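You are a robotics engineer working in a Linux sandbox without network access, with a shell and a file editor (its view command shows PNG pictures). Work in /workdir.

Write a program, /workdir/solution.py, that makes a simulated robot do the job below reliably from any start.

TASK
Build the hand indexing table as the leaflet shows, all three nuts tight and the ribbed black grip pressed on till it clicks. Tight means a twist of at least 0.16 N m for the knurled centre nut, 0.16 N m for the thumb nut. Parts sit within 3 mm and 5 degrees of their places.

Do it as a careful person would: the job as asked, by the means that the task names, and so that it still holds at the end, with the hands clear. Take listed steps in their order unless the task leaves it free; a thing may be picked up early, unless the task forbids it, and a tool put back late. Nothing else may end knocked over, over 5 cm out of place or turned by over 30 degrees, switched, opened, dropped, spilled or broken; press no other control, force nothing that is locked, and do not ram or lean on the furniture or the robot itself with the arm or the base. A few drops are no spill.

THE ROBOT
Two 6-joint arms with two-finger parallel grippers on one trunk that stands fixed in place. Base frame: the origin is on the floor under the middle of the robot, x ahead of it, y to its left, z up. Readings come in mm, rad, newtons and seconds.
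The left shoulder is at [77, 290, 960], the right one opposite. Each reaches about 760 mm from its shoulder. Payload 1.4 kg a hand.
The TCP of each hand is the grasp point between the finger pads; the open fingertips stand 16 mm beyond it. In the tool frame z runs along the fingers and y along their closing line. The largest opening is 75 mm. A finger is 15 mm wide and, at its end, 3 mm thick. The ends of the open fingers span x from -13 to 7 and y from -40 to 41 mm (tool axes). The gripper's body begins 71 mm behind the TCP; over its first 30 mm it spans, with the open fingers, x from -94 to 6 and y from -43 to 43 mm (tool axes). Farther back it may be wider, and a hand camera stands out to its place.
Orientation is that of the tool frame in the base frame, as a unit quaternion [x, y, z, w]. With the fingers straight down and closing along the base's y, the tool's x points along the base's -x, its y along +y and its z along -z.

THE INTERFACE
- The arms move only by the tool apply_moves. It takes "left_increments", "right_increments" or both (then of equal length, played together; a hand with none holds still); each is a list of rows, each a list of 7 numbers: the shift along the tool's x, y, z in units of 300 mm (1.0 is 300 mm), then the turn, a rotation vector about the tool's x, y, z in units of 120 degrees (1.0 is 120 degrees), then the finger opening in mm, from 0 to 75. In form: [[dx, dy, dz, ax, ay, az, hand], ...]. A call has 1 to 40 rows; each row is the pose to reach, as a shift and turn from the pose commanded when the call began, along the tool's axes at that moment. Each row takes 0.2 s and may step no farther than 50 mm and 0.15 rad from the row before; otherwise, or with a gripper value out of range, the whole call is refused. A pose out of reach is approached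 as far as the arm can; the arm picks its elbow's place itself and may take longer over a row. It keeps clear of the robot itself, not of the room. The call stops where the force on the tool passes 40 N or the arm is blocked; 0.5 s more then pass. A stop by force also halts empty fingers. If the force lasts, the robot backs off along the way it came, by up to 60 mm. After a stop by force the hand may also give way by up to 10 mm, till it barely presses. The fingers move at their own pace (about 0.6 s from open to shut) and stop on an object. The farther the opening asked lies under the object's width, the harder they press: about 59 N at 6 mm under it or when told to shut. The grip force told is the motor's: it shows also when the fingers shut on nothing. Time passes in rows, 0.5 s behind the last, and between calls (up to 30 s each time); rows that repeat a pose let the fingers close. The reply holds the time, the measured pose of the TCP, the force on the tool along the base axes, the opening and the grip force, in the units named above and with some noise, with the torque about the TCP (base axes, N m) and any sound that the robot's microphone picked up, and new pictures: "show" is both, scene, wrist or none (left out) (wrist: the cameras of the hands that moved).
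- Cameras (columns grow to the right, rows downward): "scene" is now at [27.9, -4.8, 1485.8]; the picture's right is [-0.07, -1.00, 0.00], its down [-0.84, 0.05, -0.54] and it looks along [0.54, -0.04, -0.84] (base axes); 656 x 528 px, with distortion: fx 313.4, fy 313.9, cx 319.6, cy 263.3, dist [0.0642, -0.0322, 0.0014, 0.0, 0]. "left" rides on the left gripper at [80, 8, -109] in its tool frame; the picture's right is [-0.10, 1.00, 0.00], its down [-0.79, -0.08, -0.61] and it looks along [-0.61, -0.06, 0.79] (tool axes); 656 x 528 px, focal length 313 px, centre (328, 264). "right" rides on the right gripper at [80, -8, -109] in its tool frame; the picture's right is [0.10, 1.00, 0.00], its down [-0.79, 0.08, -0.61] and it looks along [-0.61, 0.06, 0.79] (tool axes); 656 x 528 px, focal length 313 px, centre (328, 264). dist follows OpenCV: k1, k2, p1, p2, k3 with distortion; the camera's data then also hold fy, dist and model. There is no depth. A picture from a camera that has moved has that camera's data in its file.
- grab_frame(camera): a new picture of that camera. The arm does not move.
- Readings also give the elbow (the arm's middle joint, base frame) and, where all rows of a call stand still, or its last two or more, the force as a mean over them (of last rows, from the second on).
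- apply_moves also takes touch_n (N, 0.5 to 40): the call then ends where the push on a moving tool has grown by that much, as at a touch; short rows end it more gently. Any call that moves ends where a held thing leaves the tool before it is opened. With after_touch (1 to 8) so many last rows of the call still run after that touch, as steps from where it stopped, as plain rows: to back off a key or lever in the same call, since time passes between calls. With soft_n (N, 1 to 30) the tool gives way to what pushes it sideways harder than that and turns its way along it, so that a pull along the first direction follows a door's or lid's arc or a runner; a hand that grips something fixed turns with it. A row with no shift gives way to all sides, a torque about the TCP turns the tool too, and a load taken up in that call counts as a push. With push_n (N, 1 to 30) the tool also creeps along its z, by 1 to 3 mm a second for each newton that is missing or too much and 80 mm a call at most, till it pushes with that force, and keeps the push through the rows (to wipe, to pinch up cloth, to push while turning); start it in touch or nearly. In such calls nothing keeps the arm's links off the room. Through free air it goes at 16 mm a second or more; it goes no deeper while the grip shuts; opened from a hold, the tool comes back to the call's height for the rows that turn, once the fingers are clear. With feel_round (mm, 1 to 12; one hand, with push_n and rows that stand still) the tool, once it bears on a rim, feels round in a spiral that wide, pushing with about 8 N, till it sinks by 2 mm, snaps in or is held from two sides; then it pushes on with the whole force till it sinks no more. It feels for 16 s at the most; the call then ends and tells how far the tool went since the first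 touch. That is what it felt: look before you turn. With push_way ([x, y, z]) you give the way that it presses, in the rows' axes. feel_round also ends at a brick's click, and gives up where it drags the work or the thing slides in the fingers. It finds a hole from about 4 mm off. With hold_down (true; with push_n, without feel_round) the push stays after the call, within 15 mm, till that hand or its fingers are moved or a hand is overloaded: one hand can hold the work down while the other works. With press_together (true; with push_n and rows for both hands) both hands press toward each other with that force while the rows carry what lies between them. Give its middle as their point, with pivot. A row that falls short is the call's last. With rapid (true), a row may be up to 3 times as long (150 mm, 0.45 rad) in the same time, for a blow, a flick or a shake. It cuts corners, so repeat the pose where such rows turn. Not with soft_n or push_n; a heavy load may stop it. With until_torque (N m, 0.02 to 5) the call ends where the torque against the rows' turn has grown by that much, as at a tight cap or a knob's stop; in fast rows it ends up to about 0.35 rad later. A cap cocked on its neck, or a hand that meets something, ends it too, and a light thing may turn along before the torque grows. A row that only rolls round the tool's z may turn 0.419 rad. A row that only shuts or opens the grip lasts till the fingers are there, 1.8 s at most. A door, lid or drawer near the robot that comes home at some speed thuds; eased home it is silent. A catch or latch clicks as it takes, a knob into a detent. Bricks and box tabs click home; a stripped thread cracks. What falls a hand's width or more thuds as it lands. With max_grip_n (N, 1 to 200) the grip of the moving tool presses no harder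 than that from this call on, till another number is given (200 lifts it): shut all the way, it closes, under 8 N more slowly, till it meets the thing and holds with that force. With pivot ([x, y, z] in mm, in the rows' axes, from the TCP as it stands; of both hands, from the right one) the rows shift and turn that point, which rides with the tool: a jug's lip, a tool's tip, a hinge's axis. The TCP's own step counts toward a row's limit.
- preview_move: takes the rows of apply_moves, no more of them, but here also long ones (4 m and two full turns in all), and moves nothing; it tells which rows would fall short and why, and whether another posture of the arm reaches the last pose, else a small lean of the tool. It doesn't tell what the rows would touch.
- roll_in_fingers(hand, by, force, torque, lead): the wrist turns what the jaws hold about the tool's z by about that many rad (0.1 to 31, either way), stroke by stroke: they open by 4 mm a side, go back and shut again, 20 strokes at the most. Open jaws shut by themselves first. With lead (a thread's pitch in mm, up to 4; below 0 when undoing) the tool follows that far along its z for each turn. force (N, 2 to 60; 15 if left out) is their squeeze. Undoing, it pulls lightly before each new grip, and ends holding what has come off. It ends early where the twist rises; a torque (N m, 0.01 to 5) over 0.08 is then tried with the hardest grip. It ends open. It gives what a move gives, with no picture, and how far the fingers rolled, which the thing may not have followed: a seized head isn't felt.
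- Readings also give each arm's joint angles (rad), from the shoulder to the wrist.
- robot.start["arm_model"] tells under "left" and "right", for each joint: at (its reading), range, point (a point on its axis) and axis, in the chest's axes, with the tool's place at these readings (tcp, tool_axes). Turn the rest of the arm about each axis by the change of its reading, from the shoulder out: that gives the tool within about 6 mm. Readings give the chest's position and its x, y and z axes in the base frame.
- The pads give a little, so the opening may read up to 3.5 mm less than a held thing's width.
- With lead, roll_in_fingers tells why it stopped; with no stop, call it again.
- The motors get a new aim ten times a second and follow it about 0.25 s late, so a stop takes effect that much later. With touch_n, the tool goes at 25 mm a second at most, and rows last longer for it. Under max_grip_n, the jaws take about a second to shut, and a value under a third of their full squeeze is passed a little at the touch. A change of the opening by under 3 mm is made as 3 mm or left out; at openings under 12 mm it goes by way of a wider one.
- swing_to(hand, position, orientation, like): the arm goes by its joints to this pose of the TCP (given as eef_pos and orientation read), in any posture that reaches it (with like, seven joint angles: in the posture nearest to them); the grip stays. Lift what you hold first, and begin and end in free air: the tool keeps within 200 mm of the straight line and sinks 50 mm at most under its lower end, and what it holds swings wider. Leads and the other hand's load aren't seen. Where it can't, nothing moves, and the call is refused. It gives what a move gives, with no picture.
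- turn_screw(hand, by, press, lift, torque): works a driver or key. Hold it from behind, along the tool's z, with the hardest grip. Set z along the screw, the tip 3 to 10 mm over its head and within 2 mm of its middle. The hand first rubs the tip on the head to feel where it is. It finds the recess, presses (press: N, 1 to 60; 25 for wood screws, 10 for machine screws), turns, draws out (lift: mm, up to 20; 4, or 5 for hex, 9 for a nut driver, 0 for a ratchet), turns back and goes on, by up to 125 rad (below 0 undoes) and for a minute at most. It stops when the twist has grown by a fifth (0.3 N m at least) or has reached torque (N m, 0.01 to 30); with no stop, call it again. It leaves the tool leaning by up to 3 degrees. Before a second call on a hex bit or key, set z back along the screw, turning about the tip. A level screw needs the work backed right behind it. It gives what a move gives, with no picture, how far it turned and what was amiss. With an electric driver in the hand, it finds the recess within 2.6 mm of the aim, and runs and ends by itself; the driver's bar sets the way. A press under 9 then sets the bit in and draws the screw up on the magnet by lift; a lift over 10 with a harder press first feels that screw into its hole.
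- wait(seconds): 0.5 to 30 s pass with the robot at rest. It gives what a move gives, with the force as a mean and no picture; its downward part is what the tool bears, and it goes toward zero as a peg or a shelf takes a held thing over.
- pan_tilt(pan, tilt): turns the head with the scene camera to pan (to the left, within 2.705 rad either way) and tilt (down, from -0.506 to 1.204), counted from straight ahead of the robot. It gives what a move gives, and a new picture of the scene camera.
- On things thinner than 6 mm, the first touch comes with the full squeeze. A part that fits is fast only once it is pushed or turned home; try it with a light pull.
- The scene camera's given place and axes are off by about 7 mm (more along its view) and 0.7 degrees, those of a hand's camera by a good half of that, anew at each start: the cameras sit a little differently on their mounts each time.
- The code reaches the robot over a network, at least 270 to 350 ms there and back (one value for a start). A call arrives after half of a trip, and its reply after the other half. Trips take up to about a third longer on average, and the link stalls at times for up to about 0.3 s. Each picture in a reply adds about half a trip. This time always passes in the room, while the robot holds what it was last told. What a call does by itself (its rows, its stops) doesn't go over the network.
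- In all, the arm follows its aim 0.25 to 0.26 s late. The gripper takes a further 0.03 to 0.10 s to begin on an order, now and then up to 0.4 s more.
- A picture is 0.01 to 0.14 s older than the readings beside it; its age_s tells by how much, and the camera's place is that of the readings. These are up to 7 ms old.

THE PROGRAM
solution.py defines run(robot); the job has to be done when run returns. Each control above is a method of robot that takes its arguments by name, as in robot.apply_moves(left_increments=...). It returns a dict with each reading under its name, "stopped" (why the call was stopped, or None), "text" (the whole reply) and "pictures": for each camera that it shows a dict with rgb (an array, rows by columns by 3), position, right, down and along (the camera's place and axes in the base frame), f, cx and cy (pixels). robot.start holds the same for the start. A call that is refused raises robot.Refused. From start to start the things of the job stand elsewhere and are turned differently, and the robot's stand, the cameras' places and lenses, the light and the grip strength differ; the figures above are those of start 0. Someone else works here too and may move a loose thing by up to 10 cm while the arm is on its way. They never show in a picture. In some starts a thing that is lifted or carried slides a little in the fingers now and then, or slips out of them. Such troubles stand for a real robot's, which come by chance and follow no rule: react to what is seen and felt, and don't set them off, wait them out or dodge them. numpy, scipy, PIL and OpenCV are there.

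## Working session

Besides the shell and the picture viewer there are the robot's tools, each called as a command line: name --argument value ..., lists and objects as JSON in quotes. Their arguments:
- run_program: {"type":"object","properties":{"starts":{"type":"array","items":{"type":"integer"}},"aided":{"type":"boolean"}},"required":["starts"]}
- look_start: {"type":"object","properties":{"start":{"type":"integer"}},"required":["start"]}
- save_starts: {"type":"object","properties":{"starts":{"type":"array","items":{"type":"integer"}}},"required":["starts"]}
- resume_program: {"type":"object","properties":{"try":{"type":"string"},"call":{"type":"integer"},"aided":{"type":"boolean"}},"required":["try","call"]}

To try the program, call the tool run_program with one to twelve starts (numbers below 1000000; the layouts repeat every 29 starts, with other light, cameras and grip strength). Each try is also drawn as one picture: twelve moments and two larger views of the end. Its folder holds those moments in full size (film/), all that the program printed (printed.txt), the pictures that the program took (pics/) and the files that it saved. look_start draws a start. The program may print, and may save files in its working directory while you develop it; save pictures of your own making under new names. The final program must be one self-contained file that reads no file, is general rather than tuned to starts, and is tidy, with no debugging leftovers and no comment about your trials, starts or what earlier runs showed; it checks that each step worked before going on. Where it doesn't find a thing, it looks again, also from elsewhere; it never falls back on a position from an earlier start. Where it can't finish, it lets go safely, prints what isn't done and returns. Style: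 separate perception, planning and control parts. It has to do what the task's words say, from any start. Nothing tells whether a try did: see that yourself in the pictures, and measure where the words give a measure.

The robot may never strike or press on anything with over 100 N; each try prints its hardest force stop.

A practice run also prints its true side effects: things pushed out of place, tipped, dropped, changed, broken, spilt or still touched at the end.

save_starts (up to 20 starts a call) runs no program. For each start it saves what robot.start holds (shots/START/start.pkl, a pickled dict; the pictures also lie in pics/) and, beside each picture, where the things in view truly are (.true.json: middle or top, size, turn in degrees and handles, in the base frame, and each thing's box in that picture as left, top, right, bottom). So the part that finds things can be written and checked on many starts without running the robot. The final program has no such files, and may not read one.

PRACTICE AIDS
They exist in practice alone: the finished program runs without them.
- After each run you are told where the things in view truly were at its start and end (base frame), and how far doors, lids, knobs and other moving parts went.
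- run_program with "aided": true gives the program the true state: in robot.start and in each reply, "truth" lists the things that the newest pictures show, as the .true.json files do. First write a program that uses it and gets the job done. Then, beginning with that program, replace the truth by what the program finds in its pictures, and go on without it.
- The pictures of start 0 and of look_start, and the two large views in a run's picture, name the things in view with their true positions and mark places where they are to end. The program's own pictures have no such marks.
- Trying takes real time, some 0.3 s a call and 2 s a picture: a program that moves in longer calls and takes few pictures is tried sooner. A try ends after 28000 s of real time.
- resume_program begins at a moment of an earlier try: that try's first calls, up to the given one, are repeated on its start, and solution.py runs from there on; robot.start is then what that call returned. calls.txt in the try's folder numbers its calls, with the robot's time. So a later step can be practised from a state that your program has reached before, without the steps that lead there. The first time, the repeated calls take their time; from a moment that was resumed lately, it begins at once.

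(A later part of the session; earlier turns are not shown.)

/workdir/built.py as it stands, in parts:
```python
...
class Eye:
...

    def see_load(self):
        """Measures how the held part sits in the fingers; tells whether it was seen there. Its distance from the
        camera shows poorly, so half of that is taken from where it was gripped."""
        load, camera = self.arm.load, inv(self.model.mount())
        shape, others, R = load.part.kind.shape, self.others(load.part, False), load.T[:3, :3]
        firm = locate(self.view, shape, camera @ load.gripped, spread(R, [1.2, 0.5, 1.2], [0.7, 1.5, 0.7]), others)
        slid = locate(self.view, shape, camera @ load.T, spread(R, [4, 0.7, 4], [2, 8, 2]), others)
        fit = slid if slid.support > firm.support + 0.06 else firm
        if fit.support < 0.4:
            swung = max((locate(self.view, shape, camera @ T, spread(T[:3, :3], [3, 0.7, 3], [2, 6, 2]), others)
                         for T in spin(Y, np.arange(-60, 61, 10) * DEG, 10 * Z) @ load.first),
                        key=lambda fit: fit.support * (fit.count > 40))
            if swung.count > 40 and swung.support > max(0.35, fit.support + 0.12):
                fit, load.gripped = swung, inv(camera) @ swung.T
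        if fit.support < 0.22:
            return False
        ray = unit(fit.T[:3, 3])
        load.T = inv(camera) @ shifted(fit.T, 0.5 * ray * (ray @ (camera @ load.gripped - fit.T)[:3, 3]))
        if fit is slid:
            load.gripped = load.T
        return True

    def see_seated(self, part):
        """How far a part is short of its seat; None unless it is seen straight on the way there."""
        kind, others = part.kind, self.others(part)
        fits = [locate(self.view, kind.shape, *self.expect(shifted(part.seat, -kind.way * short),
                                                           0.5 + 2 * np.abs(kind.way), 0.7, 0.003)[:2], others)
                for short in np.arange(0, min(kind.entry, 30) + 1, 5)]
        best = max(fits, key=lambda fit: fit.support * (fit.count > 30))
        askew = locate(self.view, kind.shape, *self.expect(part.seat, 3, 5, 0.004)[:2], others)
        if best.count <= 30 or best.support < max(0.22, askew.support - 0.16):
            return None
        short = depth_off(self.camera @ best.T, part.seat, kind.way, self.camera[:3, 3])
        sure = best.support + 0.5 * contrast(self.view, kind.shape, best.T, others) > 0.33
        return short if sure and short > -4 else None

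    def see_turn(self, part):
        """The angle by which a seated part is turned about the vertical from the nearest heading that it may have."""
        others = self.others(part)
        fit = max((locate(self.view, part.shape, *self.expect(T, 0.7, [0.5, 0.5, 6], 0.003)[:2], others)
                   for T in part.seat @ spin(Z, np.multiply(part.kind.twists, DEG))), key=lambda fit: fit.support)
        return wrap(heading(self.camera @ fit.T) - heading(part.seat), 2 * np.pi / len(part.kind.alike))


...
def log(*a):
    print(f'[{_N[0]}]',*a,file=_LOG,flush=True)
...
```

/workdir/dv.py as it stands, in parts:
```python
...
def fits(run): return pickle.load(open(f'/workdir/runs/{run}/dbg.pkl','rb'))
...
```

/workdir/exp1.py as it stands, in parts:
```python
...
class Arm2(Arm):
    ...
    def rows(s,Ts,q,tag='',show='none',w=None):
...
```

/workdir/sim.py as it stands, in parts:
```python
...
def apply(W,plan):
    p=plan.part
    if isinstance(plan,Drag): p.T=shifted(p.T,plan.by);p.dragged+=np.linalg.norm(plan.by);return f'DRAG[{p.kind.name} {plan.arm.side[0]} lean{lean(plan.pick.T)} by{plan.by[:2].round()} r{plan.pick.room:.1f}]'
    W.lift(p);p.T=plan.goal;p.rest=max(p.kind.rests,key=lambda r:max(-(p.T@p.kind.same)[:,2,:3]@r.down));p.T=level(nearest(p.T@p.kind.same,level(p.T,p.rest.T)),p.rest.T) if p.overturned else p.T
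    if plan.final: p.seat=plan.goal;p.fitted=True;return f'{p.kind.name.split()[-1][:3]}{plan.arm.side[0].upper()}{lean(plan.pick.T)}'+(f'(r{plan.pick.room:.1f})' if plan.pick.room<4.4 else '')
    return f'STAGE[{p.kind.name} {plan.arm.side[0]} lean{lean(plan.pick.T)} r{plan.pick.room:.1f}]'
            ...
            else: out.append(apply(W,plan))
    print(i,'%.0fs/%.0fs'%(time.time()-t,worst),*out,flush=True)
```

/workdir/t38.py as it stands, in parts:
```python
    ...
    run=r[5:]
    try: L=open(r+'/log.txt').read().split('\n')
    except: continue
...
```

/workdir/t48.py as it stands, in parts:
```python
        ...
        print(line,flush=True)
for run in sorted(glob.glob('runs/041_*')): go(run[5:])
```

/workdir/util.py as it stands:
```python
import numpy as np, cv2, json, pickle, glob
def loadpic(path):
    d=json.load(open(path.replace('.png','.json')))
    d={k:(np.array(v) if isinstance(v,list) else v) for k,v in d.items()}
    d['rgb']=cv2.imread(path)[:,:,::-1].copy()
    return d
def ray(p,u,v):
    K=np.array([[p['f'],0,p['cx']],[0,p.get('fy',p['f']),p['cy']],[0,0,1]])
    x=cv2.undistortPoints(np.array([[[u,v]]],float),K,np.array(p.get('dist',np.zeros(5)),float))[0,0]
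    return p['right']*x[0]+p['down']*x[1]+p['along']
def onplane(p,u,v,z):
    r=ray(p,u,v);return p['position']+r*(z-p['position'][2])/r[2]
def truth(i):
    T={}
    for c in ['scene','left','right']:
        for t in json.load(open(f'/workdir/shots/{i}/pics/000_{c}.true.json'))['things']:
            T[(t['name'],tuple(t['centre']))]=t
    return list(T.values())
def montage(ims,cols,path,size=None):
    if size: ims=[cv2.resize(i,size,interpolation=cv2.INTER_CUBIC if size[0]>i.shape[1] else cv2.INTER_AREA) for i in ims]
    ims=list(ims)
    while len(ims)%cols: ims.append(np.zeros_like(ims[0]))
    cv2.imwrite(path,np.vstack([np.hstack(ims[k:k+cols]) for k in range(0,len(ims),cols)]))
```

```bash
cd /workdir && cat src/c_vision.py | sed -n 1,292p
```

```text
# ======================================================================================
# Perception I: one picture. Colours tell roughly where a thing is, edges tell exactly.
# A "body" is a pair of a shape and its pose; here poses are in the camera's frame.
# ======================================================================================

COLOURS = ["bench", "light", "steel", "grey", "dark", "red", "brass", "orange"]
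Fit = namedtuple("Fit", "T cov support count")


def ramp(value, low, high):
    return np.clip((value - low) / (high - low), 0, 1)


def root(cov):
    values, vectors = np.linalg.eigh(cov)
    return vectors * np.sqrt(np.maximum(values, 1e-12))


class View:
    """A picture without distortion; T is the pose of its camera."""

    def __init__(self, picture):
        self.rgb, self.f = picture["rgb"], picture["f"]
        self.centre = np.array([picture["cx"], picture["cy"]]) - 0.5
        if picture.get("dist") is not None:
            given, ideal = (np.array([[self.f, 0, self.centre[0]], [0, fy, self.centre[1]], [0, 0, 1]])
                            for fy in (picture.get("fy", self.f), self.f))
            self.rgb = cv2.undistort(self.rgb, given, np.asarray(picture["dist"], float), None, ideal)
        axes = np.c_[picture["right"], picture["down"], picture["along"]]
        self.T = pose(picture["position"], Rotation.from_matrix(axes).as_matrix())
        self.size = np.array(self.rgb.shape[1::-1])
        self.image = cv2.GaussianBlur(np.sqrt(self.rgb.astype(np.float32) / 255 + 0.02), (0, 0), 0.6)

    def project(self, points):
        return points[..., :2] / np.maximum(points[..., 2:], 1) * self.f + self.centre

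    def rays(self, pixels):
        return np.concatenate([(pixels - self.centre) / self.f, np.ones(pixels.shape[:-1] + (1,))], -1)

    def shows(self, pixels, border=3):
        return ((pixels > border) & (pixels < self.size - 1 - border)).all(-1)

    @staticmethod
    def sample(image, pixels):
        pixels = pixels.astype(np.float32)
        return cv2.remap(image, pixels[..., 0], pixels[..., 1], cv2.INTER_LINEAR, borderMode=cv2.BORDER_REPLICATE)

    @cached_property
    def colours(self):
        """How well each pixel suits each of COLOURS, judged against the green bench near it."""
        r, g, b = cv2.split(np.log(cv2.GaussianBlur(self.rgb.astype(np.float32), (0, 0), 0.6) + 8))
        tones = np.dstack([r - g, b - g, g])
        blown = ramp(np.minimum(r, g), np.log(240), np.log(255))
        lit = (g > min(np.log(50), np.median(g))) & (blown == 0)
        green = lit & (r - g < np.percentile((r - g)[lit], 2) + 0.09)
        sums = cv2.GaussianBlur(np.dstack([tones, np.ones_like(g)]) * green[..., None], (0, 0), 25)
        bench = (sums[..., :3] + 0.02 * np.median(tones[green], axis=0)) / (sums[..., 3:] + 0.02)
        redness, blueness, brightness = cv2.split((tones - bench).astype(np.float32))
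        red = ramp(redness + 0.6 * blueness, 0.33, 0.48)
        warm = ramp(-blueness, 0.1, 0.25) * (1 - red)
        orange = ramp(redness - 0.75 + 0.58 * np.exp(1.4 * blueness), -0.04, 0.04)
        clipped = ramp(r, np.log(240), np.log(255))
        black = ramp(-brightness, 0.55, 0.85) * (1 - red)
        ungreen = np.maximum(ramp(redness, 0.06, 0.15), blown)
        neutral = ungreen * (1 - warm) * (1 - red)
        light = neutral * ramp(brightness, -0.3, -0.05)
        dark = np.maximum(neutral * (0.45 + 0.55 * ramp(-brightness, 0.1, 0.35)), black)  # black may glare grey
        glint = neutral * ramp(brightness, 0.15, 0.4)
        other = np.maximum.reduce([ungreen, warm, black])
        return np.dstack([1 - other, light, np.maximum(light, 0.4 * other * (1 - warm) * (1 - red)),
                          neutral * (0.5 + 0.5 * ramp(blueness, 0.08, 0.18)), dark, red,
                          np.maximum(warm * (1 - 0.5 * orange), 0.5 * glint),
                          np.maximum(warm * (0.5 + 0.5 * np.maximum(orange, 0.8 * clipped)), 0.5 * glint)])

    @cached_property
    def edge_directions(self):
        """The picture's gradient directions, as doubled angles so that both polarities count."""
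        image = cv2.GaussianBlur(self.image, (0, 0), 1.0)
        gx, gy = cv2.Sobel(image, -1, 1, 0) / 8, cv2.Sobel(image, -1, 0, 1) / 8
        xx, xy, yy = (gx * gx).sum(2), (gx * gy).sum(2), (gy * gy).sum(2)
        return cv2.GaussianBlur(np.dstack([xx - yy, 2 * xy]) / (xx + yy + 0.02 ** 2)[..., None], (0, 0), 1.2)

    def cover(self, bodies, grow=2):
        """The pixels that the bodies take up."""
        mask = np.zeros(self.rgb.shape[:2], np.uint8)
        for shape, T in bodies:
            for solid in shape.solids:
                points = carry(T, solid.corners)
                if points[:, 2].max() > 20:
                    points[:, 2] = np.maximum(points[:, 2], 5)
                    cv2.fillConvexPoly(mask, cv2.convexHull(self.project(points).round().astype(np.int32)), 1)
        return cv2.dilate(mask, np.ones((2 * grow + 1,) * 2, np.uint8)) > 0

    def backdrop(self, bodies):
        """For each pixel how far off the nearest body is, and how well its colour, or else the bench's, shows there."""
        depth, explained = np.full(self.rgb.shape[:2], np.inf), self.colours[..., 0].copy()
        for shape, T in bodies:
            back, colours = inv(T), np.array([COLOURS.index(colour) for colour in shape.colours])
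            for pixels in np.array_split(np.argwhere(self.cover([(shape, T)], 0)), 30):
                distance, solid = shape.cast(back[:3, 3], self.rays(pixels[:, ::-1]) @ back[:3, :3].T)
                nearer = distance < depth[tuple(pixels.T)]
                v, u = pixels[nearer].T
                depth[v, u] = distance[nearer]
                explained[v, u] = 1 if shape is LEAFLET else self.colours[v, u, colours[solid[nearer]]]
        return depth, explained


def template(view, shape, T):
    """Points on a body with the colour each should show, and points of the bench round it."""
    outline = view.project(carry(T, shape.corners))
    step = max(0.7, np.sqrt(cv2.contourArea(cv2.convexHull(outline.astype(np.float32))) / 130),
               np.sqrt(np.prod(np.ptp(outline, axis=0)) / 1200))
    blur = round(1.6 / step)
    low, high = outline.min(0) - (blur + 2.5) * step, outline.max(0) + (blur + 3) * step
    pixels = np.stack(np.meshgrid(*(np.arange(a, b, step) for a, b in zip(low, high))), -1)
    rays, back = view.rays(pixels).reshape(-1, 3), inv(T)
    depth, solid = shape.cast(back[:3, 3], rays @ back[:3, :3].T)
    inside = np.isfinite(depth)
    away = cv2.distanceTransform((~inside).reshape(pixels.shape[:2]).astype(np.uint8), cv2.DIST_L2, 3).ravel()
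    keep = inside | ((away > blur + 0.5) & (away < blur + 2.5))
    colour = np.where(inside, np.array([COLOURS.index(c) for c in shape.colours])[solid], 0)
    return (rays * np.where(inside, depth, T[2, 3])[:, None])[keep], colour[keep]


def likeness(view, points, colour, hidden, enough=0.7):
    """How well a template, laid at each of several places, suits the picture: 0 to 1. It counts less where not
    enough of it is in view."""
    pixels = view.project(points)
    u, v = np.moveaxis(np.clip(pixels.round(), 0, view.size - 1).astype(int), -1, 0)
    seen = view.shows(pixels) & ~hidden[v, u]
    suits = view.colours[v, u, colour] * seen
    body, bench = colour > 0, colour == 0
    share = seen[..., body].sum(-1) / max(1, body.sum())
    within = suits[..., body].sum(-1) / (seen[..., body].sum(-1) + 1)
    around = (suits[..., bench].sum(-1) + 3) / (seen[..., bench].sum(-1) + 5)
    return within * around * ramp(share, 0.1, enough) * (0.8 + 0.2 * share)


def contrast(view, shape, T, others):
    """How much better a body explains the colours where it would show than the others or the bench do: -1 to 1."""
    (points, colour), (depth, explained) = template(view, shape, T), view.backdrop(others)
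    pixels = view.project(points)
    u, v = np.clip(pixels.round(), 0, view.size - 1).astype(int).T
    seen = (colour > 0) & view.shows(pixels) & (depth[v, u] > points[:, 2] - 1)
    return (view.colours[v, u, colour] - explained[v, u]) @ seen / (seen.sum() + 1)


def search(view, shape, rest, turns, low, high, hidden, count=4):
    """The best (likeness, pose in the room) of a shape that lies as in rest, within a rectangle."""
    corners = carry(rest, shape.corners)
    extent, middle = np.ptp(corners, axis=0), (corners.min(0) + corners.max(0)) / 2
    step = np.clip(extent[:2].min() / 7, 2.5, 8)
    yaws = np.linspace(*turns, 1 + int(np.ptp(turns) * extent[:2].max() / (3 * step)))
    places = np.mgrid[low[0]:high[0]:step, low[1]:high[1]:step, 0:1].reshape(3, -1).T
    camera = inv(view.T)
    centres = carry(camera, places + middle * Z)
    pixels = view.project(centres)
    ahead = view.shows(pixels) & (centres[:, 2] > extent.max() / 2 + 30)
    places, pixels = places[ahead], pixels[ahead].astype(int)
    hint = view.colours[..., COLOURS.index(shape.colours[0])] * ~hidden
    window = int(np.clip(0.45 * extent[:2].min() * view.f / (view.T[2, 3] - BENCH), 7, 60))
    places = places[cv2.blur(hint, (window, window))[pixels[:, 1], pixels[:, 0]] > 0.2]
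    scores, best_yaws = np.zeros(len(places)), np.zeros(len(places))
    cells = (places[:, :2] // 80) @ [1, 1000]
    for cell in np.unique(cells):
        group = np.flatnonzero(cells == cell)
        centre = places[group].mean(0)
        shifts = (places[group] - centre) @ camera[:3, :3].T
        for yaw in yaws:
            points, colour = template(view, shape, camera @ flat(*centre, yaw) @ pose(-middle * [1, 1, 0]) @ rest)
            score = likeness(view, points + shifts[:, None], colour, hidden)
            best_yaws[group] = np.where(score > scores[group], yaw, best_yaws[group])
            scores[group] = np.maximum(score, scores[group])
            if score.max() < 0.1:
                break
    found = []
    while len(found) < count and scores.max(initial=0) > 0.15:
        k = scores.argmax()
        found.append((scores[k], flat(*places[k], best_yaws[k]) @ pose(-middle * [1, 1, 0]) @ rest))
        scores[np.linalg.norm(places - places[k], axis=1) < 0.6 * extent[:2].max()] = 0
    return found


def home_in(view, shape, guess, cov, hidden, count):
    """Some poses in which a body's colours suit the picture best, bred from a very uncertain guess."""
    random, spread = np.random.default_rng(0), root(cov)
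    mean, scatter = np.zeros(6), 1.6 * np.eye(6)
    for _ in range(7):
        T = guess @ from_twist(spread @ mean)
        points, colour = template(view, shape, T)
        trials = mean + random.standard_normal((900, 6)) @ scatter.T
        twists = trials @ spread.T
        moved = carry(inv(T), points) @ rot(twists[:, 3:]).transpose(0, 2, 1) + twists[:, None, :3]
        score = likeness(view, carry(guess, moved), colour, hidden) - 0.003 * (trials ** 2).sum(1)
        best = trials[np.argsort(-score)[:60]]
        mean, scatter = best.mean(0), 1.15 * root(np.cov(best.T))
    return [guess @ from_twist(spread @ trial) for trial in (mean, *best[:count - 1])]


def edge_normals(view, T, edges):
    along = unit(view.project(carry(T, edges[:, :3] + 0.05 * edges[:, 3:6])) - view.project(carry(T, edges[:, :3])))
    return np.c_[-along[:, 1], along[:, 0]]


def visible_edges(view, shape, T, others=()):
    """A body's creases and outlines that neither it nor the other bodies hide."""
    eye, edges = inv(T)[:3, 3], shape.edges
    a, b = ((edges[:, k:k + 3] * (eye - edges[:, :3])).sum(1) > 0 for k in (6, 9))
    edges = edges[(a != b) | (a & (edges[:, 12] > 0))]
    points = carry(T, edges[:, :3])
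    keep = (points[:, 2] > 20) & view.shows(view.project(points))
    edges, points = edges[keep], points[keep]
    keep = shape.cast(eye, edges[:, :3] - eye)[0] > 1 - 1 / points[:, 2]
    edges, points = edges[keep], points[keep]
    pixels, normals, depth = view.project(points), edge_normals(view, T, edges), points[:, 2:]
    keep = np.ones(len(edges), bool)
    for other, place in others:
        back = inv(place)
        for side in (-2, 2):
            rays = (view.rays(pixels + side * normals) * depth) @ back[:3, :3].T
            keep &= other.cast(back[:3, 3], rays)[0] > 1 - 1.5 / depth[:, 0]
    return edges[keep]


def edge_candidates(view, pixels, normals, reach):
    """Offsets and strengths of the four clearest picture edges across each model edge."""
    steps, along = np.arange(-reach - 1, reach + 1.01, 0.5), np.c_[normals[:, 1], -normals[:, 0]]
    at = pixels[:, None] + steps[:, None] * normals[:, None]
    a, b, c = (view.sample(view.image, at + k * along[:, None]) for k in (-1.2, 0, 1.2))
    mean = (a + b + c) / 3
    slope = np.linalg.norm(mean[:, 2:] - mean[:, :-2], axis=2)
    sideways = np.linalg.norm(a - c, axis=2)[:, 2:-2] / 2.4
    left, peak, right = slope[:, :-2], slope[:, 1:-1], slope[:, 2:]
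    strength = (peak > left) * (peak >= right) * peak ** 4
    strength /= (peak ** 2 + 0.03 ** 2) * (peak ** 2 + 4 * sideways ** 2 + 1e-9)
    offset = steps[2:-2] + 0.25 * (left - right) / np.minimum(left - 2 * peak + right, -1e-6)
    best = np.argsort(-strength, axis=1)[:, :4]
    strength = np.take_along_axis(strength, best, 1)
    return np.where(strength > 0, np.take_along_axis(offset, best, 1), 0), strength


def edge_motion(view, T, edges, normals):
    """Pixels that each edge moves across itself for a twist of the body."""
    points = carry(T, edges[:, :3])
    gain = (np.c_[normals, -(normals * points[:, :2]).sum(1) / points[:, 2]] * view.f / points[:, 2:]) @ T[:3, :3]
    return np.c_[gain, np.cross(edges[:, :3], gain)]


def slide(view, shape, T, cov, others, reach):
    """The pose moved to where its edges, slid over the picture by up to reach pixels, lie best."""
    edges = visible_edges(view, shape, T, others)
    if len(edges) < 8:
        return T
    edges = edges[::max(1, len(edges) // 250)]
    n, spread = edge_normals(view, T, edges), root(cov)
    shifts = np.mgrid[-reach:reach + 1:1.5, -reach:reach + 1:1.5].reshape(2, -1).T
    found = view.sample(view.edge_directions, view.project(carry(T, edges[:, :3]))[:, None] + shifts)
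    agreement = found[..., 0] * (n[:, :1] ** 2 - n[:, 1:] ** 2) + found[..., 1] * 2 * n[:, :1] * n[:, 1:]
    J, weight = edge_motion(view, T, edges, n) @ spread, 10 / len(edges)
    wanted = n @ shifts[agreement.mean(0).argmax()]
    return T @ from_twist(spread @ np.linalg.solve(np.eye(6) + weight * J.T @ J, weight * J.T @ wanted))


def fit_edges(view, shape, guess, cov, others=(), reaches=(8, 4, 2.5), start=None):
    """The likeliest pose of a body, given a guess with the covariance of its twist."""
    spread = root(cov)
    u = np.zeros(6) if start is None else np.linalg.solve(spread, to_twist(inv(guess) @ start))
    for reach in reaches:
        T = guess @ from_twist(spread @ u)
        edges = visible_edges(view, shape, T, others)
        if len(edges) < 12:
            return Fit(guess, cov, 0.0, 0)
        normals = edge_normals(view, T, edges)
        offset, strength = edge_candidates(view, view.project(carry(T, edges[:, :3])), normals, reach)
        J, change = edge_motion(view, T, edges, normals) @ spread, np.zeros(6)
        for sigma in np.geomspace(reach / 2, max(0.45, reach / 8), 10):
            weight = strength * np.exp(-0.5 * ((offset - (J @ change)[:, None]) / sigma) ** 2)
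            weight /= (weight.sum(1, keepdims=True) + 0.25) * sigma ** 2 * (1 + len(edges) / 150)
            information = np.eye(6) + (J.T * weight.sum(1)) @ J
            change = np.linalg.solve(information, J.T @ (weight * offset).sum(1) - u)
        u = u + change
    support = (strength * np.exp(-0.5 * ((offset - (J @ change)[:, None]) / 0.6) ** 2)).max(1).mean()
    return Fit(guess @ from_twist(spread @ u), spread @ np.linalg.solve(information, spread.T), support, len(edges))


def locate(view, shape, guess, cov, others=(), reach=12):
    """fit_edges from the guess itself and from the best slide of it; the better of the two."""
    starts = (None, slide(view, shape, guess, cov, others, reach))
    return max((fit_edges(view, shape, guess, cov, others, (6, 3.5, 2.5), start) for start in starts),
               key=lambda fit: fit.support)
```

```bash
cd /workdir && cat lw.py dv.py; nproc; ls runs/045_start169 | head -20; cat runs/045_start169/printed.txt
```

```text
# offline worlds of the 29 layouts
from dv import *
LAY=pickle.load(open('/workdir/lay29.pkl','rb'));KIND={k.name:k for k in STEPS}
lean=lambda T:int(round(np.arccos(min(1,-T[2,2]))/DEG))
def world(i):
    d=pickle.load(open(f'/workdir/shots/{i}/start.pkl','rb'));L=LAY[i];W=World();W.base,W.leaflet=L['base'],L['leaflet']
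    arms=[types.SimpleNamespace(side=s,over=None,model=Calibration(Chain(d['arm_model'][s],pose(d['chest position'])),np.eye(4))) for s in('left','right')]
    for n,T in L['items']:
        k=KIND[n];p=[p for p in W.parts if p.kind is k and p.T is None][0];p.T=T
    W.parts[-1].T=pose(np.r_[W.base[:2,3]+[-100,-461],BENCH])
    return W,arms
# offline: the program with its dev tools, and snapshots of tries
import glob,sys,pickle,json,time,types,os
os.makedirs('/tmp/dv',exist_ok=True);_cwd=os.getcwd();os.chdir('/tmp/dv')
_src=''.join(open(f).read() for f in sorted(glob.glob('/workdir/src/*.py')))+open('/workdir/dbg.py').read()
open('/workdir/built.py','w').write(_src)
_m=types.ModuleType('solution');sys.modules['solution']=_m;_m.RESUME=None
exec(compile(_src,'/workdir/built.py','exec'),_m.__dict__);os.chdir(_cwd)
_m_=_m;globals().update({k:v for k,v in _m.__dict__.items() if not k.startswith('__')})
sys.path.insert(0,'/workdir');import util
from util import montage
def snap(run,n=None):
    ns=sorted(int(f.split('snap')[-1][:-4]) for f in glob.glob(f'/workdir/runs/{run}/snap*.pkl'))
    k=max(x for x in ns if n is None or x<=n);return restore(f'/workdir/runs/{run}/snap{k}.pkl',None)[0]
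def fits(run): return pickle.load(open(f'/workdir/runs/{run}/dbg.pkl','rb'))
nm={id(PLATFORM):'platf',id(WRIST):'wrist',**_m._name}
def why(P,T,op):
    r=[]
    for n,sh,m in(('fing',finger_shape(round(op)),0),('wrist',WRIST,6)):
        r.append((round(float(carry(T,sh.corners)[:,2].min()-BENCH-m),1),n,'bench'))
        for o,w in P.bodies: r.append((round(float(gap(sh,T,o,w,25)-m),1),n,nm.get(id(o))))
    return min(r,key=lambda e:e[0])
_pc={}
def picfiles(run):
    if run not in _pc:
        d=f'/workdir/runs/{run}';F,R=fits(run);js={}
        for j in sorted(glob.glob(d+'/pics/*.json')):
            if 'true' not in j: js[tuple(np.round(json.load(open(j))['position'],1))]=j[:-5]+'.png'
        calls=[(n,r) for n,k,r in R if n!='preview_move'];n0=int(open(d+'/calls.txt').read().split('\n')[-2].split()[0])-len(calls)
        _pc[run]={n0+k+1:(c,js[tuple(np.round(p['position'],1))],r) for k,(n,r) in enumerate(calls) for c,p in r['pictures'].items()}
    return _pc[run]
def eye_at(J,run,n):
    side,f,_=picfiles(run)[n];arm=J.hands.arms[side=='right']
    F,R=fits(run);arm.width=[x for x in F if x['n']==n][0]['width']
    v=View(util.loadpic(f));arm.q=arm.chain.inverse(v.T@inv(arm.model.nominal_mount));e=Eye(arm,v,J.world);e.see_base();return e
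2
calls.txt
film
film.png
pics
printed.txt
solution.py
half shell: the right arm doesn't reach that far
half shell: there is no free way for the right arm
half shell: there is no free way for the right arm
half shell: it stays 6 mm short of its seat
half shell: it stays 5 mm short of its seat
half shell: it stays 3 mm short of its seat
half shell: it stays 3 mm short of its seat
half shell: the right arm doesn't reach that far
half shell: it stays 3 mm short of its seat
saddle clamp: the right arm doesn't reach that far
saddle clamp: it stays 20 mm short of its seat
saddle clamp: it stays 20 mm short of its seat
saddle clamp: it stays 20 mm short of its seat
saddle clamp: it stays 20 mm short of its seat
thumb nut: tight, it withstands 0.35 N m
thumb nut: tight, it withstands 0.26 N m
hand grip: it isn't seen on its seat
hand grip: it doesn't click on
hand grip: it isn't seen on its seat
hand grip: it doesn't click on
hand grip: it isn't seen on its seat
hand grip: it isn't seen on its seat
hand grip: it doesn't click on
hand grip: it doesn't click on
hand grip: it isn't seen on its seat
centre nut: tight, it withstands 0.29 N m
The table is built.
```

```bash
cd /workdir && cat src/d_parts.py
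```

```text
# ======================================================================================
# Models: the kinds of part, how they may lie, how they may be held and where they go
# ======================================================================================

LEANS = np.arange(-20, 51, 5)


@dataclass(eq=False)
class Grasp:
    T: np.ndarray  # the tool's pose in the part's frame
    width: float
    cost: float


def leaning(lean):
    """The hand's orientation with the fingers down and leaning by so many degrees towards x, the camera behind."""
    return rot(-Y * lean * DEG) @ np.diag([-1.0, 1, -1])


def pinches(at, width, yaw=0, leans=LEANS, cost=0.0):
    """Grasps from above with the fingers' lowest point over at; with yaw 0 they close along y."""
    grasps = []
    for lean in leans:
        R, tip = leaning(lean), np.array([2, 0, 6.2 * np.sign(lean)]) * np.sin(lean * DEG)
        grasps.append(Grasp(flat(*at, yaw * DEG) @ pose(tip - 15.5 * R[:, 2], R), width, cost + (lean / 25) ** 2))
    return grasps


def turns(axis, degrees):
    return spin(axis, np.arange(0, 360, degrees) * DEG)


def set_down(shape, R):
    """The pose in which a shape that is turned by R touches the bench, with its middle over the origin."""
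    return pose([*-(R @ shape.middle)[:2], BENCH - (shape.corners @ R[2]).min()], R)


class Rest:
    """A way in which a part may lie on the bench: with a direction of its own pointing down."""

    def __init__(self, kind, down):
        self.kind, self.down = kind, down
        axis = X if down[2] else np.cross(down, -Z)
        R = rot(axis * np.arccos(-down[2]))
        self.T = pose((set_down(kind.shape, R)[2, 3] + kind.underside) * Z, R)
        self.same, self.alike = (some[some[:, :3, :3] @ down @ down > 0.999] for some in (kind.same, kind.alike))
        self.yaws = (0, 2 * np.pi / len(self.same) if len(self.same) <= 2 else 0)  # headings that look different

    @cached_property
    def grasps(self):
        """Plain grasps from above, deep and shallow ones."""
        corners = carry(self.T, self.kind.shape.corners)
        middle, size = carry(self.T, self.kind.shape.middle), np.ptp(corners, axis=0)
        return [Grasp(inv(self.T) @ grasp.T, width, grasp.cost)
                for height, cost in ((3, 1.5), (max(size[2] - 9, 7), 2.5))
                for yaw, width in ((0, size[1]), (90, size[0])) if width < 55
                for grasp in pinches([*middle[:2], BENCH + height], width, yaw, cost=cost)]

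    @cached_property
    def tippings(self):
        """Grasps in which the part can be tipped by a right angle towards its usual rest, with its pose after it."""
        shape, down, found = self.kind.shape, self.down, []
        others = [rest.down for rest in self.kind.rests[:2] if abs(rest.down @ down) < 0.01]
        for new_down in others[:1]:
            reaches = [n * min(((shape.corners - shape.middle) @ n).max() - 6.9, 5) for n in (down, new_down)]
            for before, after in ((-38, 46), (46, -38)):
                z = np.cos(before * DEG) * down + np.sin(abs(before) * DEG) * new_down
                x = np.sign(before) * unit(down - z * (z @ down))
                R = np.c_[x, np.cross(z, x), z]
                grasp = Grasp(pose(shape.middle + sum(reaches) - 15.5 * z, R), np.ptp(shape.corners @ R[:, 1]), 0)
                found.append((grasp, set_down(shape, leaning(after) @ R.T)))
        return found


@dataclass(eq=False)
class Kind:
    name: str
    shape: Shape
    weight: float  # N
    seats: list = ()  # places in the table's frame; none for a thing that is no part of the table
    grasps: list = ()
    same: np.ndarray = field(default_factory=lambda: turns(Z, 180))  # the turns after which it is held the same way
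    alike: np.ndarray = None  # the turns after which it may be fitted just as well
    entry: float = 0.0  # how far from its seat it first meets the table
    way: np.ndarray = field(default_factory=lambda: -Z)  # the direction in which it goes on
    falls: tuple = ()  # the directions that may point down after a fall; first one at right angles to -z
    underside: float = 0.0  # how far it reaches below its shape
    twists: tuple = (0,)  # degrees by which a rough look may mistake its heading
    crispness: float = 1.0  # how clearly its edges show on the bench
    squeeze: float = 0.0  # of a nut: the grip in N with which the fingers slip on it only when it is well tight
    holder: "Kind" = None  # what it lies in at first; both have the same frame

    def __post_init__(self):
        self.alike = self.same if self.alike is None else self.alike
        self.rests = [Rest(self, down) for down in (-Z, *self.falls)]
        if self.holder:
            self.nested = Shape(self.shape.edged + self.holder.shape.edged, self.shape.marks, self.shape.plain)


def both_sides(x, z):
    return [pose((x, s * PEDESTAL_Y, z)) for s in (1, -1)]


GEAR = Kind("sample gear", gear_shape(), 1.0, same=turns(Z, 10))
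CRADLE = Kind("worm's cradle", Shape(cradle_solids()), 0.4, same=turns(Z, 360), underside=3.3)
STAND = Kind("grip's stand", Shape(stand_solids()), 0.2, same=turns(Z, 360), underside=3)
BEARING = Kind("thrust bearing", bearing_shape(), 1.6, [pose(14 * Z)], pinches((0, 0, 4), 47),
               np.vstack([turns(Z, 10), turns(Z, 10) @ spin(X, np.pi, 8.5 * Z)]), entry=79, falls=(X,))
WHEEL = Kind("worm wheel", wheel_shape(), 4.2, [pose(31 * Z)], pinches((0, 0, 15.5), 35), turns(Z, 10),
             entry=62, falls=(Z,), crispness=0.8)
SHELL = Kind("half shell", shell_shape(), 0.3, both_sides(WORM_X, 20.7),
             pinches((0, 0, 3), 22.5) + pinches((0, 0, 3), 26, 90, cost=1), entry=16, falls=(X, Y, Z), twists=(0, 90))
WORM = Kind("worm shaft", worm_shape(), 1.9, [pose((WORM_X, 0, WORM_Z))],
            [g for yaw, cost in ((90, 1.5), (-90, 0)) for g in pinches((0, -68.6, -7), 10, yaw, LEANS[::2], cost)],
            turns(Y, 7.5), entry=8, underside=-0.4, crispness=0.7, holder=CRADLE)
CLAMP = Kind("saddle clamp", clamp_shape(), 0.2, both_sides(WORM_X, 36.6),
             pinches((0, 0, 5), 48, 90) + pinches((-15, 0, 5), 14, cost=1) + pinches((15, 0, 5), 14, cost=1),
             entry=21.5, falls=(Y, Z, X))
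THUMB_NUT = Kind("thumb nut", nut_shape(12.3, 7, 3.15, "dark"), 0.2, both_sides(WORM_X - PIN_SPACING, 53),
                 pinches((0, 0, 3.5), 24), turns(Z, 10), entry=5.2, falls=(X, Z), squeeze=38)
GRIP = Kind("hand grip", grip_shape(), 0.3, [pose((WORM_X, -72, WORM_Z))],
            [g for yaw in (90, -90) for g in pinches((0, -1, -8), 40, yaw, np.arange(-20, 41, 10))],
            turns(Y, 7.5), entry=14, way=Y, falls=(Y, -Y), holder=STAND)
PLATE = Kind("face plate", plate_shape(), 2.5, [pose(61 * Z)], pinches((0, 0, 14), 34.5), turns(Z, 10), turns(Z, 90),
             entry=32, falls=(Z,), twists=tuple(range(0, 90, 10)))
CENTRE_NUT = Kind("centre nut", nut_shape(15.85, 9, 4.15, "orange"), 0.3, [pose(87 * Z)], pinches((0, 0, 3.5), 31),
                  turns(Z, 10), entry=6, falls=(X, Z), squeeze=31)
STEPS = [BEARING, WHEEL, SHELL, WORM, CLAMP, THUMB_NUT, GRIP, PLATE, CENTRE_NUT]
```

```bash
cd /workdir && cp solution_045.py solution.py && export OMP_NUM_THREADS=1 OPENBLAS_NUM_THREADS=1 && sed -e "s|if plan.final: p.seat=plan.goal;p.fitted=True;return f'{p.kind.name.split()\[-1\]\[:3\]}{plan.arm.side\[0\].upper()}{lean(plan.pick.T)}'|if plan.final: p.seat=plan.goal;p.fitted=True;return f'{p.kind.name.split()[-1][:3]}{plan.arm.side[0].upper()}{lean(plan.pick.T)}/{lean(plan.place.T)}:{plan.arm.model.joints(plan.pick.T)[2]/DEG:.0f}/{plan.arm.model.joints(plan.place.T)[2]/DEG:.0f}'|" sim.py > sim2.py && sed -i "s|print(i,'%.0fs|print(i,W.base[:2,3].round(),'%.0fs|" sim2.py && (time (python3 sim2.py $(seq 0 14) > a.txt & python3 sim2.py $(seq 15 28) > b.txt; wait)) 2>&1 | grep real; cat a.txt b.txt | cut -c1-420
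```

```text
real	4m8.405s
0 [555.  23.] 20s/4s early STAGE[saddle clamp r lean40 r3.9] beaL25/25:121/55 wheL25/25:61/53 sheR15/15:116/47 STAGE[half shell l lean25 r6.0] sheR30/30:122/45 shaR45/68:86/127 claL5/5:82/64 claR20/20:78/47 nutL10/10:83/56 nutR15/15:104/50 griR8/30:115/85 plaL25/25:88/49 nutL30/30:137/47
1 [455. -27.] 14s/3s beaL25/25:130/82 wheR0/0:96/69 sheR10/10:128/91 sheL10/10:56/79 shaR8/15:99/81 claL10/10:49/82 claR20/20:47/106 nutR0/0:126/82 nutR15/15:51/79 griR8/30:116/119 plaL5/5:109/54 nutR5/5:132/61
2 [455. 123.] 16s/3s beaL20/20:89/75 wheL5/5:88/76 sheR15/15:134/54 STAGE[half shell l lean30 r6.0] sheL10/10:99/105 shaL38/15:68/95 claL0/0:123/82 claR30/30:74/43 nutL0/0:62/97 nutL10/10:59/95 DRAG[worm's cradle r lean5 by[ 20. -30.] r8.0] griR8/30:89/80 plaL5/5:60/73 nutL0/0:110/66
3 [455. 123.] 17s/4s beaL20/20:84/75 wheL0/0:133/73 sheR15/15:125/54 sheL30/30:80/129 shaL39/18:56/105 claL5/5:115/77 claL0/0:126/108 nutL0/0:112/97 nutR15/15:53/58 griR0/30:77/80 plaL5/5:66/73 nutR40/40:54/58(r3.9)
4 [555. 123.] 14s/3s DRAG[thrust bearing l lean30 by[24. -1.] r8.0] beaL40/40:42/100 wheL10/10:96/52 sheR30/30:94/38(r3.3) STAGE[half shell r lean30 r6.0] sheL10/10:78/70 shaR53/61:74/111 claL0/0:55/74 claL15/15:59/70 nutR35/35:105/48 nutL45/45:50/110 griR8/38:109/62 plaL20/20:106/61 nutL20/20:142/52
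5 [455. 173.] 15s/4s beaL20/20:85/80 wheL5/5:83/83 sheL10/10:123/110 STAGE[half shell l lean5 r6.0] sheL10/10:72/100 shaL39/18:50/114 claL0/0:86/92 claL15/15:108/119 nutL0/0:79/102 nutL5/5:50/88 griR8/38:85/67 plaL5/5:80/80 nutL0/0:139/73
6 [555.  73.] 25s/4s early DRAG[half shell r lean35 by[-39. -10.] r8.0] early DRAG[half shell l lean25 by[ 3. 40.] r8.0] early DRAG[half shell l lean20 by[13. 38.] r8.0] beaL25/25:104/68 wheL20/20:68/53 STAGE[half shell r lean40 r6.0] sheL10/10:82/62 STAGE[half shell l lean30 r6.0] sheL15/15:83/50 shaR46/61:131/121 claL0/0:117/68 claL20/20:92/50 nutL10/10:64/67 nutR20/20:131/42 griR8/38:93/80 plaL20/20:83/49 nutL25/2
7 [455.  73.] 15s/4s beaL20/20:121/80 wheL5/5:120/66 sheR10/10:142/65 DRAG[half shell r lean25 by[-40.   1.] r8.0] sheR40/40:35/73 shaL38/15:75/82 claL0/0:117/68 claL10/10:59/102 nutL0/0:69/90 nutR5/5:113/59 griR8/30:85/95 plaL5/5:70/63 nutL5/5:82/62
8 [505. -27.] 19s/4s early DRAG[half shell l lean15 by[ 4. 24.] r8.0] early STAGE[centre nut r lean25 r4.3] beaR25/25:87/78 wheL25/25:142/62 sheR10/10:104/74 sheL25/25:50/85 shaR22/60:93/143 claL15/15:120/65 claR15/15:128/77 nutR0/0:114/70 nutL5/5:62/57 griR8/30:106/109 plaL25/25:79/58 nutR20/20:84/54
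9 [505.  73.] 18s/4s early DRAG[centre nut r lean25 by[ 29. -38.] r8.0] beaL25/25:63/87 wheL0/0:113/59 sheL10/10:108/83 sheR15/15:137/54 shaR31/61:108/131 claL5/5:50/90 claR15/15:69/50 nutL0/0:82/74 nutR10/10:129/47 griR8/30:103/85 plaL0/0:66/56 nutR35/35:49/49
10 [555.  23.] 12s/3s beaL25/25:110/55 wheL30/30:43/66 sheR15/15:98/47 sheR30/30:76/45 shaR52/60:105/125 claL20/20:96/60 claR20/20:99/47 nutR15/15:108/50 nutR30/30:91/51 griR8/30:58/85 plaL25/25:97/49 nutL30/30:88/47
11 [555. 123.] 14s/4s early DRAG[saddle clamp l lean30 by[12. -4.] r8.0] beaL25/25:124/76 wheL20/20:91/64 sheL10/10:77/70 sheR30/30:90/38 shaL52/30:52/86 claL35/35:50/79 claL40/40:43/98 nutL5/5:63/68 nutR35/35:135/48 griR8/38:106/62 plaL20/20:94/60 nutL20/20:117/52
12 [555. 173.] 15s/4s beaL20/20:89/71 wheL5/5:97/60 sheL10/10:118/76 sheL35/35:38/104 shaL55/36:39/111 claL20/20:45/70 DRAG[saddle clamp r lean55 by[-107.  -11.] r8.0] STAGE[saddle clamp r lean40 r6.0] claL0/0:88/77 nutL10/10:96/80 nutL15/15:55/77 griL12/31:65/104 plaL15/15:56/55 nutL15/15:58/49
13 [455. 123.] 19s/4s beaL20/20:111/75 wheL5/5:128/76 sheL35/35:115/134 STAGE[half shell l lean45 r3.9] sheL10/10:66/92 shaL42/25:41/113 claL0/0:104/82 claL25/25:48/110 nutL0/0:109/97 nutL15/15:127/100 griR0/30:119/80 plaL5/5:84/73 nutL25/25:42/97
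14 [505.  23.] 13s/2s beaL20/20:111/57 wheL5/5:74/55 sheR10/10:114/61 sheR20/20:125/47 shaR53/61:140/138 claR15/15:119/66 claL15/15:54/85 nutR5/5:70/57 nutR20/20:57/51 DRAG[worm's cradle r lean5 by[ 26. -25.] r8.0] griR7/30:66/98 plaL5/5:84/52 nutL20/20:98/52
15 [455.  73.] 12s/3s beaL25/25:61/102 wheL5/5:113/66 sheL15/15:97/105 sheR40/40:97/101(r3.7) shaL36/30:47/111 claL0/0:77/69 claR20/20:75/45 nutL0/0:105/90 nutR20/20:43/82 griR0/30:130/95 plaL10/10:64/73 nutL5/5:82/62
16 [505.  73.] 16s/5s beaL25/25:51/87 wheL15/15:73/65 sheL10/10:119/83 sheL10/10:73/64 shaR25/61:85/131 claR15/15:104/49 claR30/30:79/47 nutL5/5:75/80 nutL10/10:93/68 griR8/30:111/85 plaL0/0:81/56 nutL10/10:105/45
17 [455.  23.] 21s/5s beaL20/20:90/74 wheL0/0:125/68 sheR10/10:96/80 DRAG[half shell r lean25 by[  3. -13.] r8.0] DRAG[half shell l lean20 by[ 34. -22.] r8.0] sheR15/15:115/59 shaL53/25:51/88 claR15/15:109/84 claR10/10:142/54 nutL0/0:95/81 nutR0/0:117/68 griR8/30:76/108 plaL0/0:91/65 nutL10/10:109/57
18 [505.  23.] 20s/3s early DRAG[saddle clamp r lean5 by[-75. -11.] r6.6] beaL25/25:131/77 wheL5/5:113/55 sheL15/15:85/81 STAGE[half shell r lean25 r6.0] sheR10/10:85/61 shaR46/61:151/138 claL15/15:70/77 claR15/15:106/66 nutR5/5:121/57 nutR30/30:63/67(r4.2) griR8/30:104/98 plaL20/20:69/61 nutL20/20:75/52
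19 [455.  23.] 19s/6s beaL20/20:77/74 wheL0/0:101/68 sheR10/10:116/80 sheR10/10:97/49 shaR53/25:114/70 claL10/10:89/66 claR20/20:53/67 nutR0/0:105/68 nutR20/20:80/71 griR8/30:101/108 plaL0/0:121/65 nutL10/10:147/57
20 [505.  73.] 13s/2s beaL20/20:90/64 wheL15/15:58/66 sheR15/15:120/54 sheR30/30:102/41 shaL36/36:55/107 claL5/5:76/55 claL15/15:58/85 nutR10/10:106/47 nutR30/30:78/50 DRAG[worm's cradle r lean5 by[  7. -35.] r8.0] griR8/30:74/85 plaL0/0:99/56 nutL10/10:114/46
21 [505. 123.] 15s/3s beaL25/25:96/94 wheL10/10:69/65 sheL10/10:122/90 sheL10/10:93/76 shaL53/22:51/91 claR25/25:140/49 claR45/45:73/44(r3.3) nutL0/0:61/80 nutR20/20:88/45 DRAG[worm's cradle r lean5 by[ -5. -36.] r8.0] griR12/31:46/83 plaL0/0:126/65 nutL35/35:40/93
22 [555. 123.] 17s/3s early DRAG[half shell l lean0 by[-28. -28.] r8.0] beaL30/30:56/85 wheL20/20:93/64 sheL10/10:93/70 sheL15/15:87/65 shaR52/75:70/109 claL0/0:116/74 claL10/10:110/51 nutL20/20:53/87 nutR35/35:136/48 griR15/37:42/62 plaL10/10:100/49 nutL20/20:100/52
23 [555.  23.] 13s/3s beaL25/25:142/55 wheL25/25:135/53 sheR15/15:95/47 sheL25/25:103/80 shaL45/45:52/73 claL10/10:72/56 claR15/15:92/54 nutL10/10:80/56 nutR15/15:99/50 griR12/31:65/95 plaL25/25:58/49 nutL30/30:110/47
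24 [505. 123.] 16s/4s beaL25/25:112/94 wheL0/0:125/67 sheR20/20:78/40 STAGE[half shell l lean30 r6.0] sheR45/45:138/39 shaL46/25:52/101 claR25/25:92/49 claL45/45:48/99 nutL0/0:80/80 nutL0/0:54/69 griR8/30:81/68 plaL0/0:98/64 nutL10/10:114/59
25 [555. 123.] 13s/3s beaL25/25:69/76 wheL20/20:106/64 sheL10/10:121/70 sheL10/10:102/53 shaL53/30:51/86 claL0/0:101/74 claL20/20:50/62 nutL5/5:117/68 nutL30/30:50/86 griR12/39:61/78 plaL20/20:52/59 nutL30/30:113/70
26 [455. 173.] 20s/4s early STAGE[thumb nut l lean15 r4.5] beaL20/20:113/80 wheL0/0:144/74 sheL10/10:102/110 sheR25/25:81/46 shaL38/15:79/106 claL10/10:62/99 claL40/40:75/112 nutL0/0:61/102 nutL20/20:46/112 griL7/15:83/105 plaL0/0:87/72 nutL0/0:123/73
27 [505.  23.] 19s/3s early DRAG[half shell l lean5 by[-36. -18.] r8.0] beaL25/25:55/77 wheL5/5:99/55 sheR10/10:83/61 STAGE[half shell r lean0 r6.0] sheL10/10:101/73 shaR39/61:118/138 claL15/15:118/77 claR15/15:92/66 nutR5/5:78/57 nutR20/20:59/51 griR8/30:103/98 plaL20/20:70/61 nutL20/20:88/52
28 [455. -27.] 14s/3s beaR25/25:105/93 wheL5/5:118/57 sheL10/10:104/79 sheL30/30:79/79 shaR53/25:128/77 claR5/5:127/60 claR10/10:110/94 nutR0/0:109/82 nutR5/5:89/64 griR8/30:56/119 plaL5/5:69/53 nutR10/10:123/58
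```

```bash
cd /workdir && export OMP_NUM_THREADS=1 OPENBLAS_NUM_THREADS=1 && grep -c "clicked on" runs/045_*/printed.txt | tr '\n' ' '; cat > t49.py <<'E'
from dv import *
import collections
allb=[];rows=[]
for run in sorted(glob.glob('runs/041_*')):
    try: F,R=fits(run[5:])
    except Exception as e: continue
    B={f['n']:f for f in F if f['what']=='see_base'}
    cnt={}
    for l in open(run+'/log.txt'):
        if '] see_base' in l:
            n=int(l[1:l.index(']')]);cnt[n]=int(l.split(' n ')[1].split()[0])
    for f in F:
        if f['what'] in('see_seated','see_turn'):
            b=B.get(f['n'])
            rows.append((f['name'],b['support'] if b else 0,cnt.get(f['n'],0),f['ok'],run[-3:],f['n']))
    L={f['n'] for f in F if f['what']=='see_load'}
    allb+=[(b['support'],cnt[n],b['ok'],n in L,run[-3:],n) for n,b in B.items()]
for name in dict.fromkeys(r[0] for r in rows):
    rr=[r for r in rows if r[0]==name];print(name,len(rr),'sup pct',np.percentile([r[1] for r in rr],[0,10,50,90]).round(2),'cnt',np.percentile([r[2] for r in rr],[0,10,50]),[(round(r[1],2),r[2],r[4],r[5]) for r in rr if r[1]<=.35 or r[2]<=120])
a=np.array([x[:4] for x in allb],float)
print(len(a),'visible',(a[:,1]>120).sum(),'pct',np.percentile(a[a[:,1]>120,0],[1,3,10,25,50,90]).round(2))
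print([(round(x[0],2),x[1],x[3],x[4],x[5]) for x in allb if x[1]>120 and x[0]<=.35])
E
python3 t49.py
```

```text
runs/045_start158/printed.txt:1 runs/045_start159/printed.txt:1 runs/045_start160/printed.txt:1 runs/045_start161/printed.txt:1 runs/045_start162/printed.txt:1 runs/045_start163/printed.txt:1 runs/045_start164/printed.txt:1 runs/045_start165/printed.txt:1 runs/045_start166/printed.txt:1 runs/045_start167/printed.txt:1 runs/045_start168/printed.txt:1 runs/045_start169/printed.txt:0 thrust bearing 12 sup pct [0.44 0.47 0.54 0.61] cnt [1452.  1648.3 1691.5] []
worm wheel 12 sup pct [0.47 0.49 0.58 0.61] cnt [1521.  1561.2 1673. ] []
half shell 23 sup pct [0.49 0.51 0.59 0.63] cnt [1009. 1249. 1395.] []
worm shaft 11 sup pct [0.44 0.5  0.55 0.64] cnt [677. 701. 881.] []
saddle clamp 22 sup pct [0.44 0.48 0.56 0.63] cnt [696.  812.9 958. ] []
thumb nut 45 sup pct [0.11 0.46 0.56 0.62] cnt [661. 815. 957.] [(np.float64(0.11), 793, '149', 424)]
hand grip 14 sup pct [0.4  0.44 0.51 0.61] cnt [567. 639. 724.] []
face plate 33 sup pct [0.42 0.46 0.51 0.59] cnt [258.  307.6 423. ] []
centre nut 22 sup pct [0.33 0.44 0.51 0.63] cnt [ 12.  123.9 463.5] [(np.float64(0.47), 12, '148', 479), (np.float64(0.62), 120, '153', 604), (np.float64(0.33), 50, '157', 623)]
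1670 visible 1631 pct [0.29 0.42 0.46 0.5  0.57 0.66]
[(np.float64(0.13), 1951, False, '140', 5), (np.float64(0.06), 1803, False, '140', 16), (np.float64(0.01), 506, False, '140', 33), (np.float64(0.21), 2030, False, '144', 5), (np.float64(0.15), 1893, False, '144', 16), (np.float64(0.13), 1857, False, '148', 5), (np.float64(0.3), 1955, False, '148', 16), (np.float64(0.32), 1828, False, '149', 5), (np.float64(0.08), 1815, False, '149', 16), (np.float64(0.08), 551, False, '149', 33), (np.float64(0.11), 793, False, '149', 424), (np.float64(0.24), 1967, False, '150', 5), (np.float64(0.2), 1880, False, '150', 16), (np.float64(0.09), 1852, False, '152', 5), (np.float64(0.1), 1960, False, '152', 16), (np.float64(0.2), 1994, False, '153', 5), (np.float64(0.08), 1973, False, '155', 16), (np.float64(0.28), 1841, False, '156', 5), (np.float64(0.24), 1799, False, '157', 16)]
```

```bash
cd /workdir && grep -n "^\[4\(1[5-9]\|2[0-9]\|3[0-2]\)\]" runs/041_start149/log.txt | cut -c1-260; grep "^\[\(5\|16\|33\|7\|18\)\]" runs/041_start149/log.txt | cut -c1-260; cat pv.py; python3 pv.py 041_start149 424,426
```

```text
494:[416] see_base right base ok sup [0.57] n 928 d [-1.28  1.73 -0.26 -0.03  0.03  0.14] cam moved [ 0.9  -1.45  0.13] 0.3s
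495:[416] see_load right thumb nut ok sup [0.61 0.61] n 122 d [ 0.63  0.2  -0.29  0.03  0.11 -0.05] cam moved [0. 0. 0.] 0.1s
496:[416]    feed 0 depth 1.9 aside [-0.  -0.1  0. ] f 0.50 off 2.0
497:[416]    first stroke 14 1
498:[419]    pull 0.5546353568161067
499:[424] see_base right base NO sup [0.11] n 793 d [ 0.32  2.45 -0.55 -0.01 -0.    0.1 ] cam moved [0. 0. 0.] 0.3s
500:[424] see_seated right thumb nut NO sup [0.14 0.11 0.17] n 145 d [5.61 2.09 2.62 1.12 5.4  0.56] cam moved [0. 0. 0.] 0.2s
501:[424]    seat thumb nut None
502:[425]   travel right 1 off 5.6
503:[426]   travel left 1 off 1.9
504:[428] see_base left base ok sup [0.55] n 1051 d [ 0.08 -0.83  0.19  0.04 -0.02 -0.03] cam moved [-0.01  0.84 -0.1 ] 0.3s
505:[428] see_seated left thumb nut ok sup [0.56 0.56 0.59] n 138 d [ 0.36 -1.18  3.87 -2.75  0.05  0.03] cam moved [0. 0. 0.] 0.4s
506:[428]    seat thumb nut 5.3964035764865645
507:[428] snapshot thumb nut
508:[428]    stroke left 27
509:[429]   travel left 1 off 4.4
510:[430] see_base left base ok sup [0.57] n 956 d [-0.18 -1.    0.01  0.05  0.01 -0.13] cam moved [ 0.12  0.83 -0.03] 0.3s
511:[431]   settle l err [0.4 0.8 0.1] extra weight -0.24 w 33.8
512:[432] see_base left base ok sup [0.54] n 861 d [ 0.35  0.69 -0.06 -0.03 -0.04  0.07] cam moved [-0.22 -0.61  0.1 ] 0.3s
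[5] see_base left base ok sup [0.32] n 1828 d [12.84 -4.07 -0.47  1.64 -3.11 -4.16] cam moved [-12.15   4.52   1.16] 1.2s
[7] see_base left base ok sup [0.6] n 1727 d [ 1.28  1.52  1.1   0.35  0.08 -0.17] cam moved [-1.68 -0.74 -1.58] 1.1s
[16] see_base right base ok sup [0.08] n 1815 d [  3.03   3.93 -14.75  -0.01   2.04  -0.66] cam moved [-16.87  14.6   -0.64] 1.1s
[18] see_base right base ok sup [0.52] n 1807 d [ 4.3   1.67  0.77 -0.01  0.18 -0.32] cam moved [-4.12 -2.52 -1.27] 1.1s
[33] see_base right base NO sup [0.08] n 551 d [-0.92  0.39  0.62  0.03 -0.02  0.07] cam moved [0. 0. 0.] 0.2s
[33] see_part right worm shaft+ NO sup [0.07 0.14] n 801 d [  8.54 -12.15  -0.33   0.11  -0.02  -6.07] cam moved [0. 0. 0.] 0.6s
[33] see_part right worm shaft+ NO sup [0.07 0.09 0.27] n 797 d [ 1.44  1.98  0.66 -0.16  0.   -6.71] cam moved [0. 0. 0.] 1.0s
[33] snapshot making ready
# pv.py run lo hi [cols]: the raw pictures of these calls
from dv import *
run=sys.argv[1];pf=picfiles(run)
ns=[int(x) for x in sys.argv[2].split(',')] if ',' in sys.argv[2] else [n for n in pf if int(sys.argv[2])<=n<=int(sys.argv[3])]
ims=[]
for n in ns:
    n=min(pf,key=lambda k:abs(k-n));im=cv2.imread(pf[n][1]);cv2.putText(im,f'{n} {pf[n][0]}',(5,25),0,.9,(0,0,255),2);ims.append(im)
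k=len(ims);cols=1 if k==1 else 2 if k<=4 else 3 if k<=9 else 4;w=min(656,1300//cols)
montage(ims,cols,'m.png',(w,w*528//656));print(ns)
[424, 426]
```

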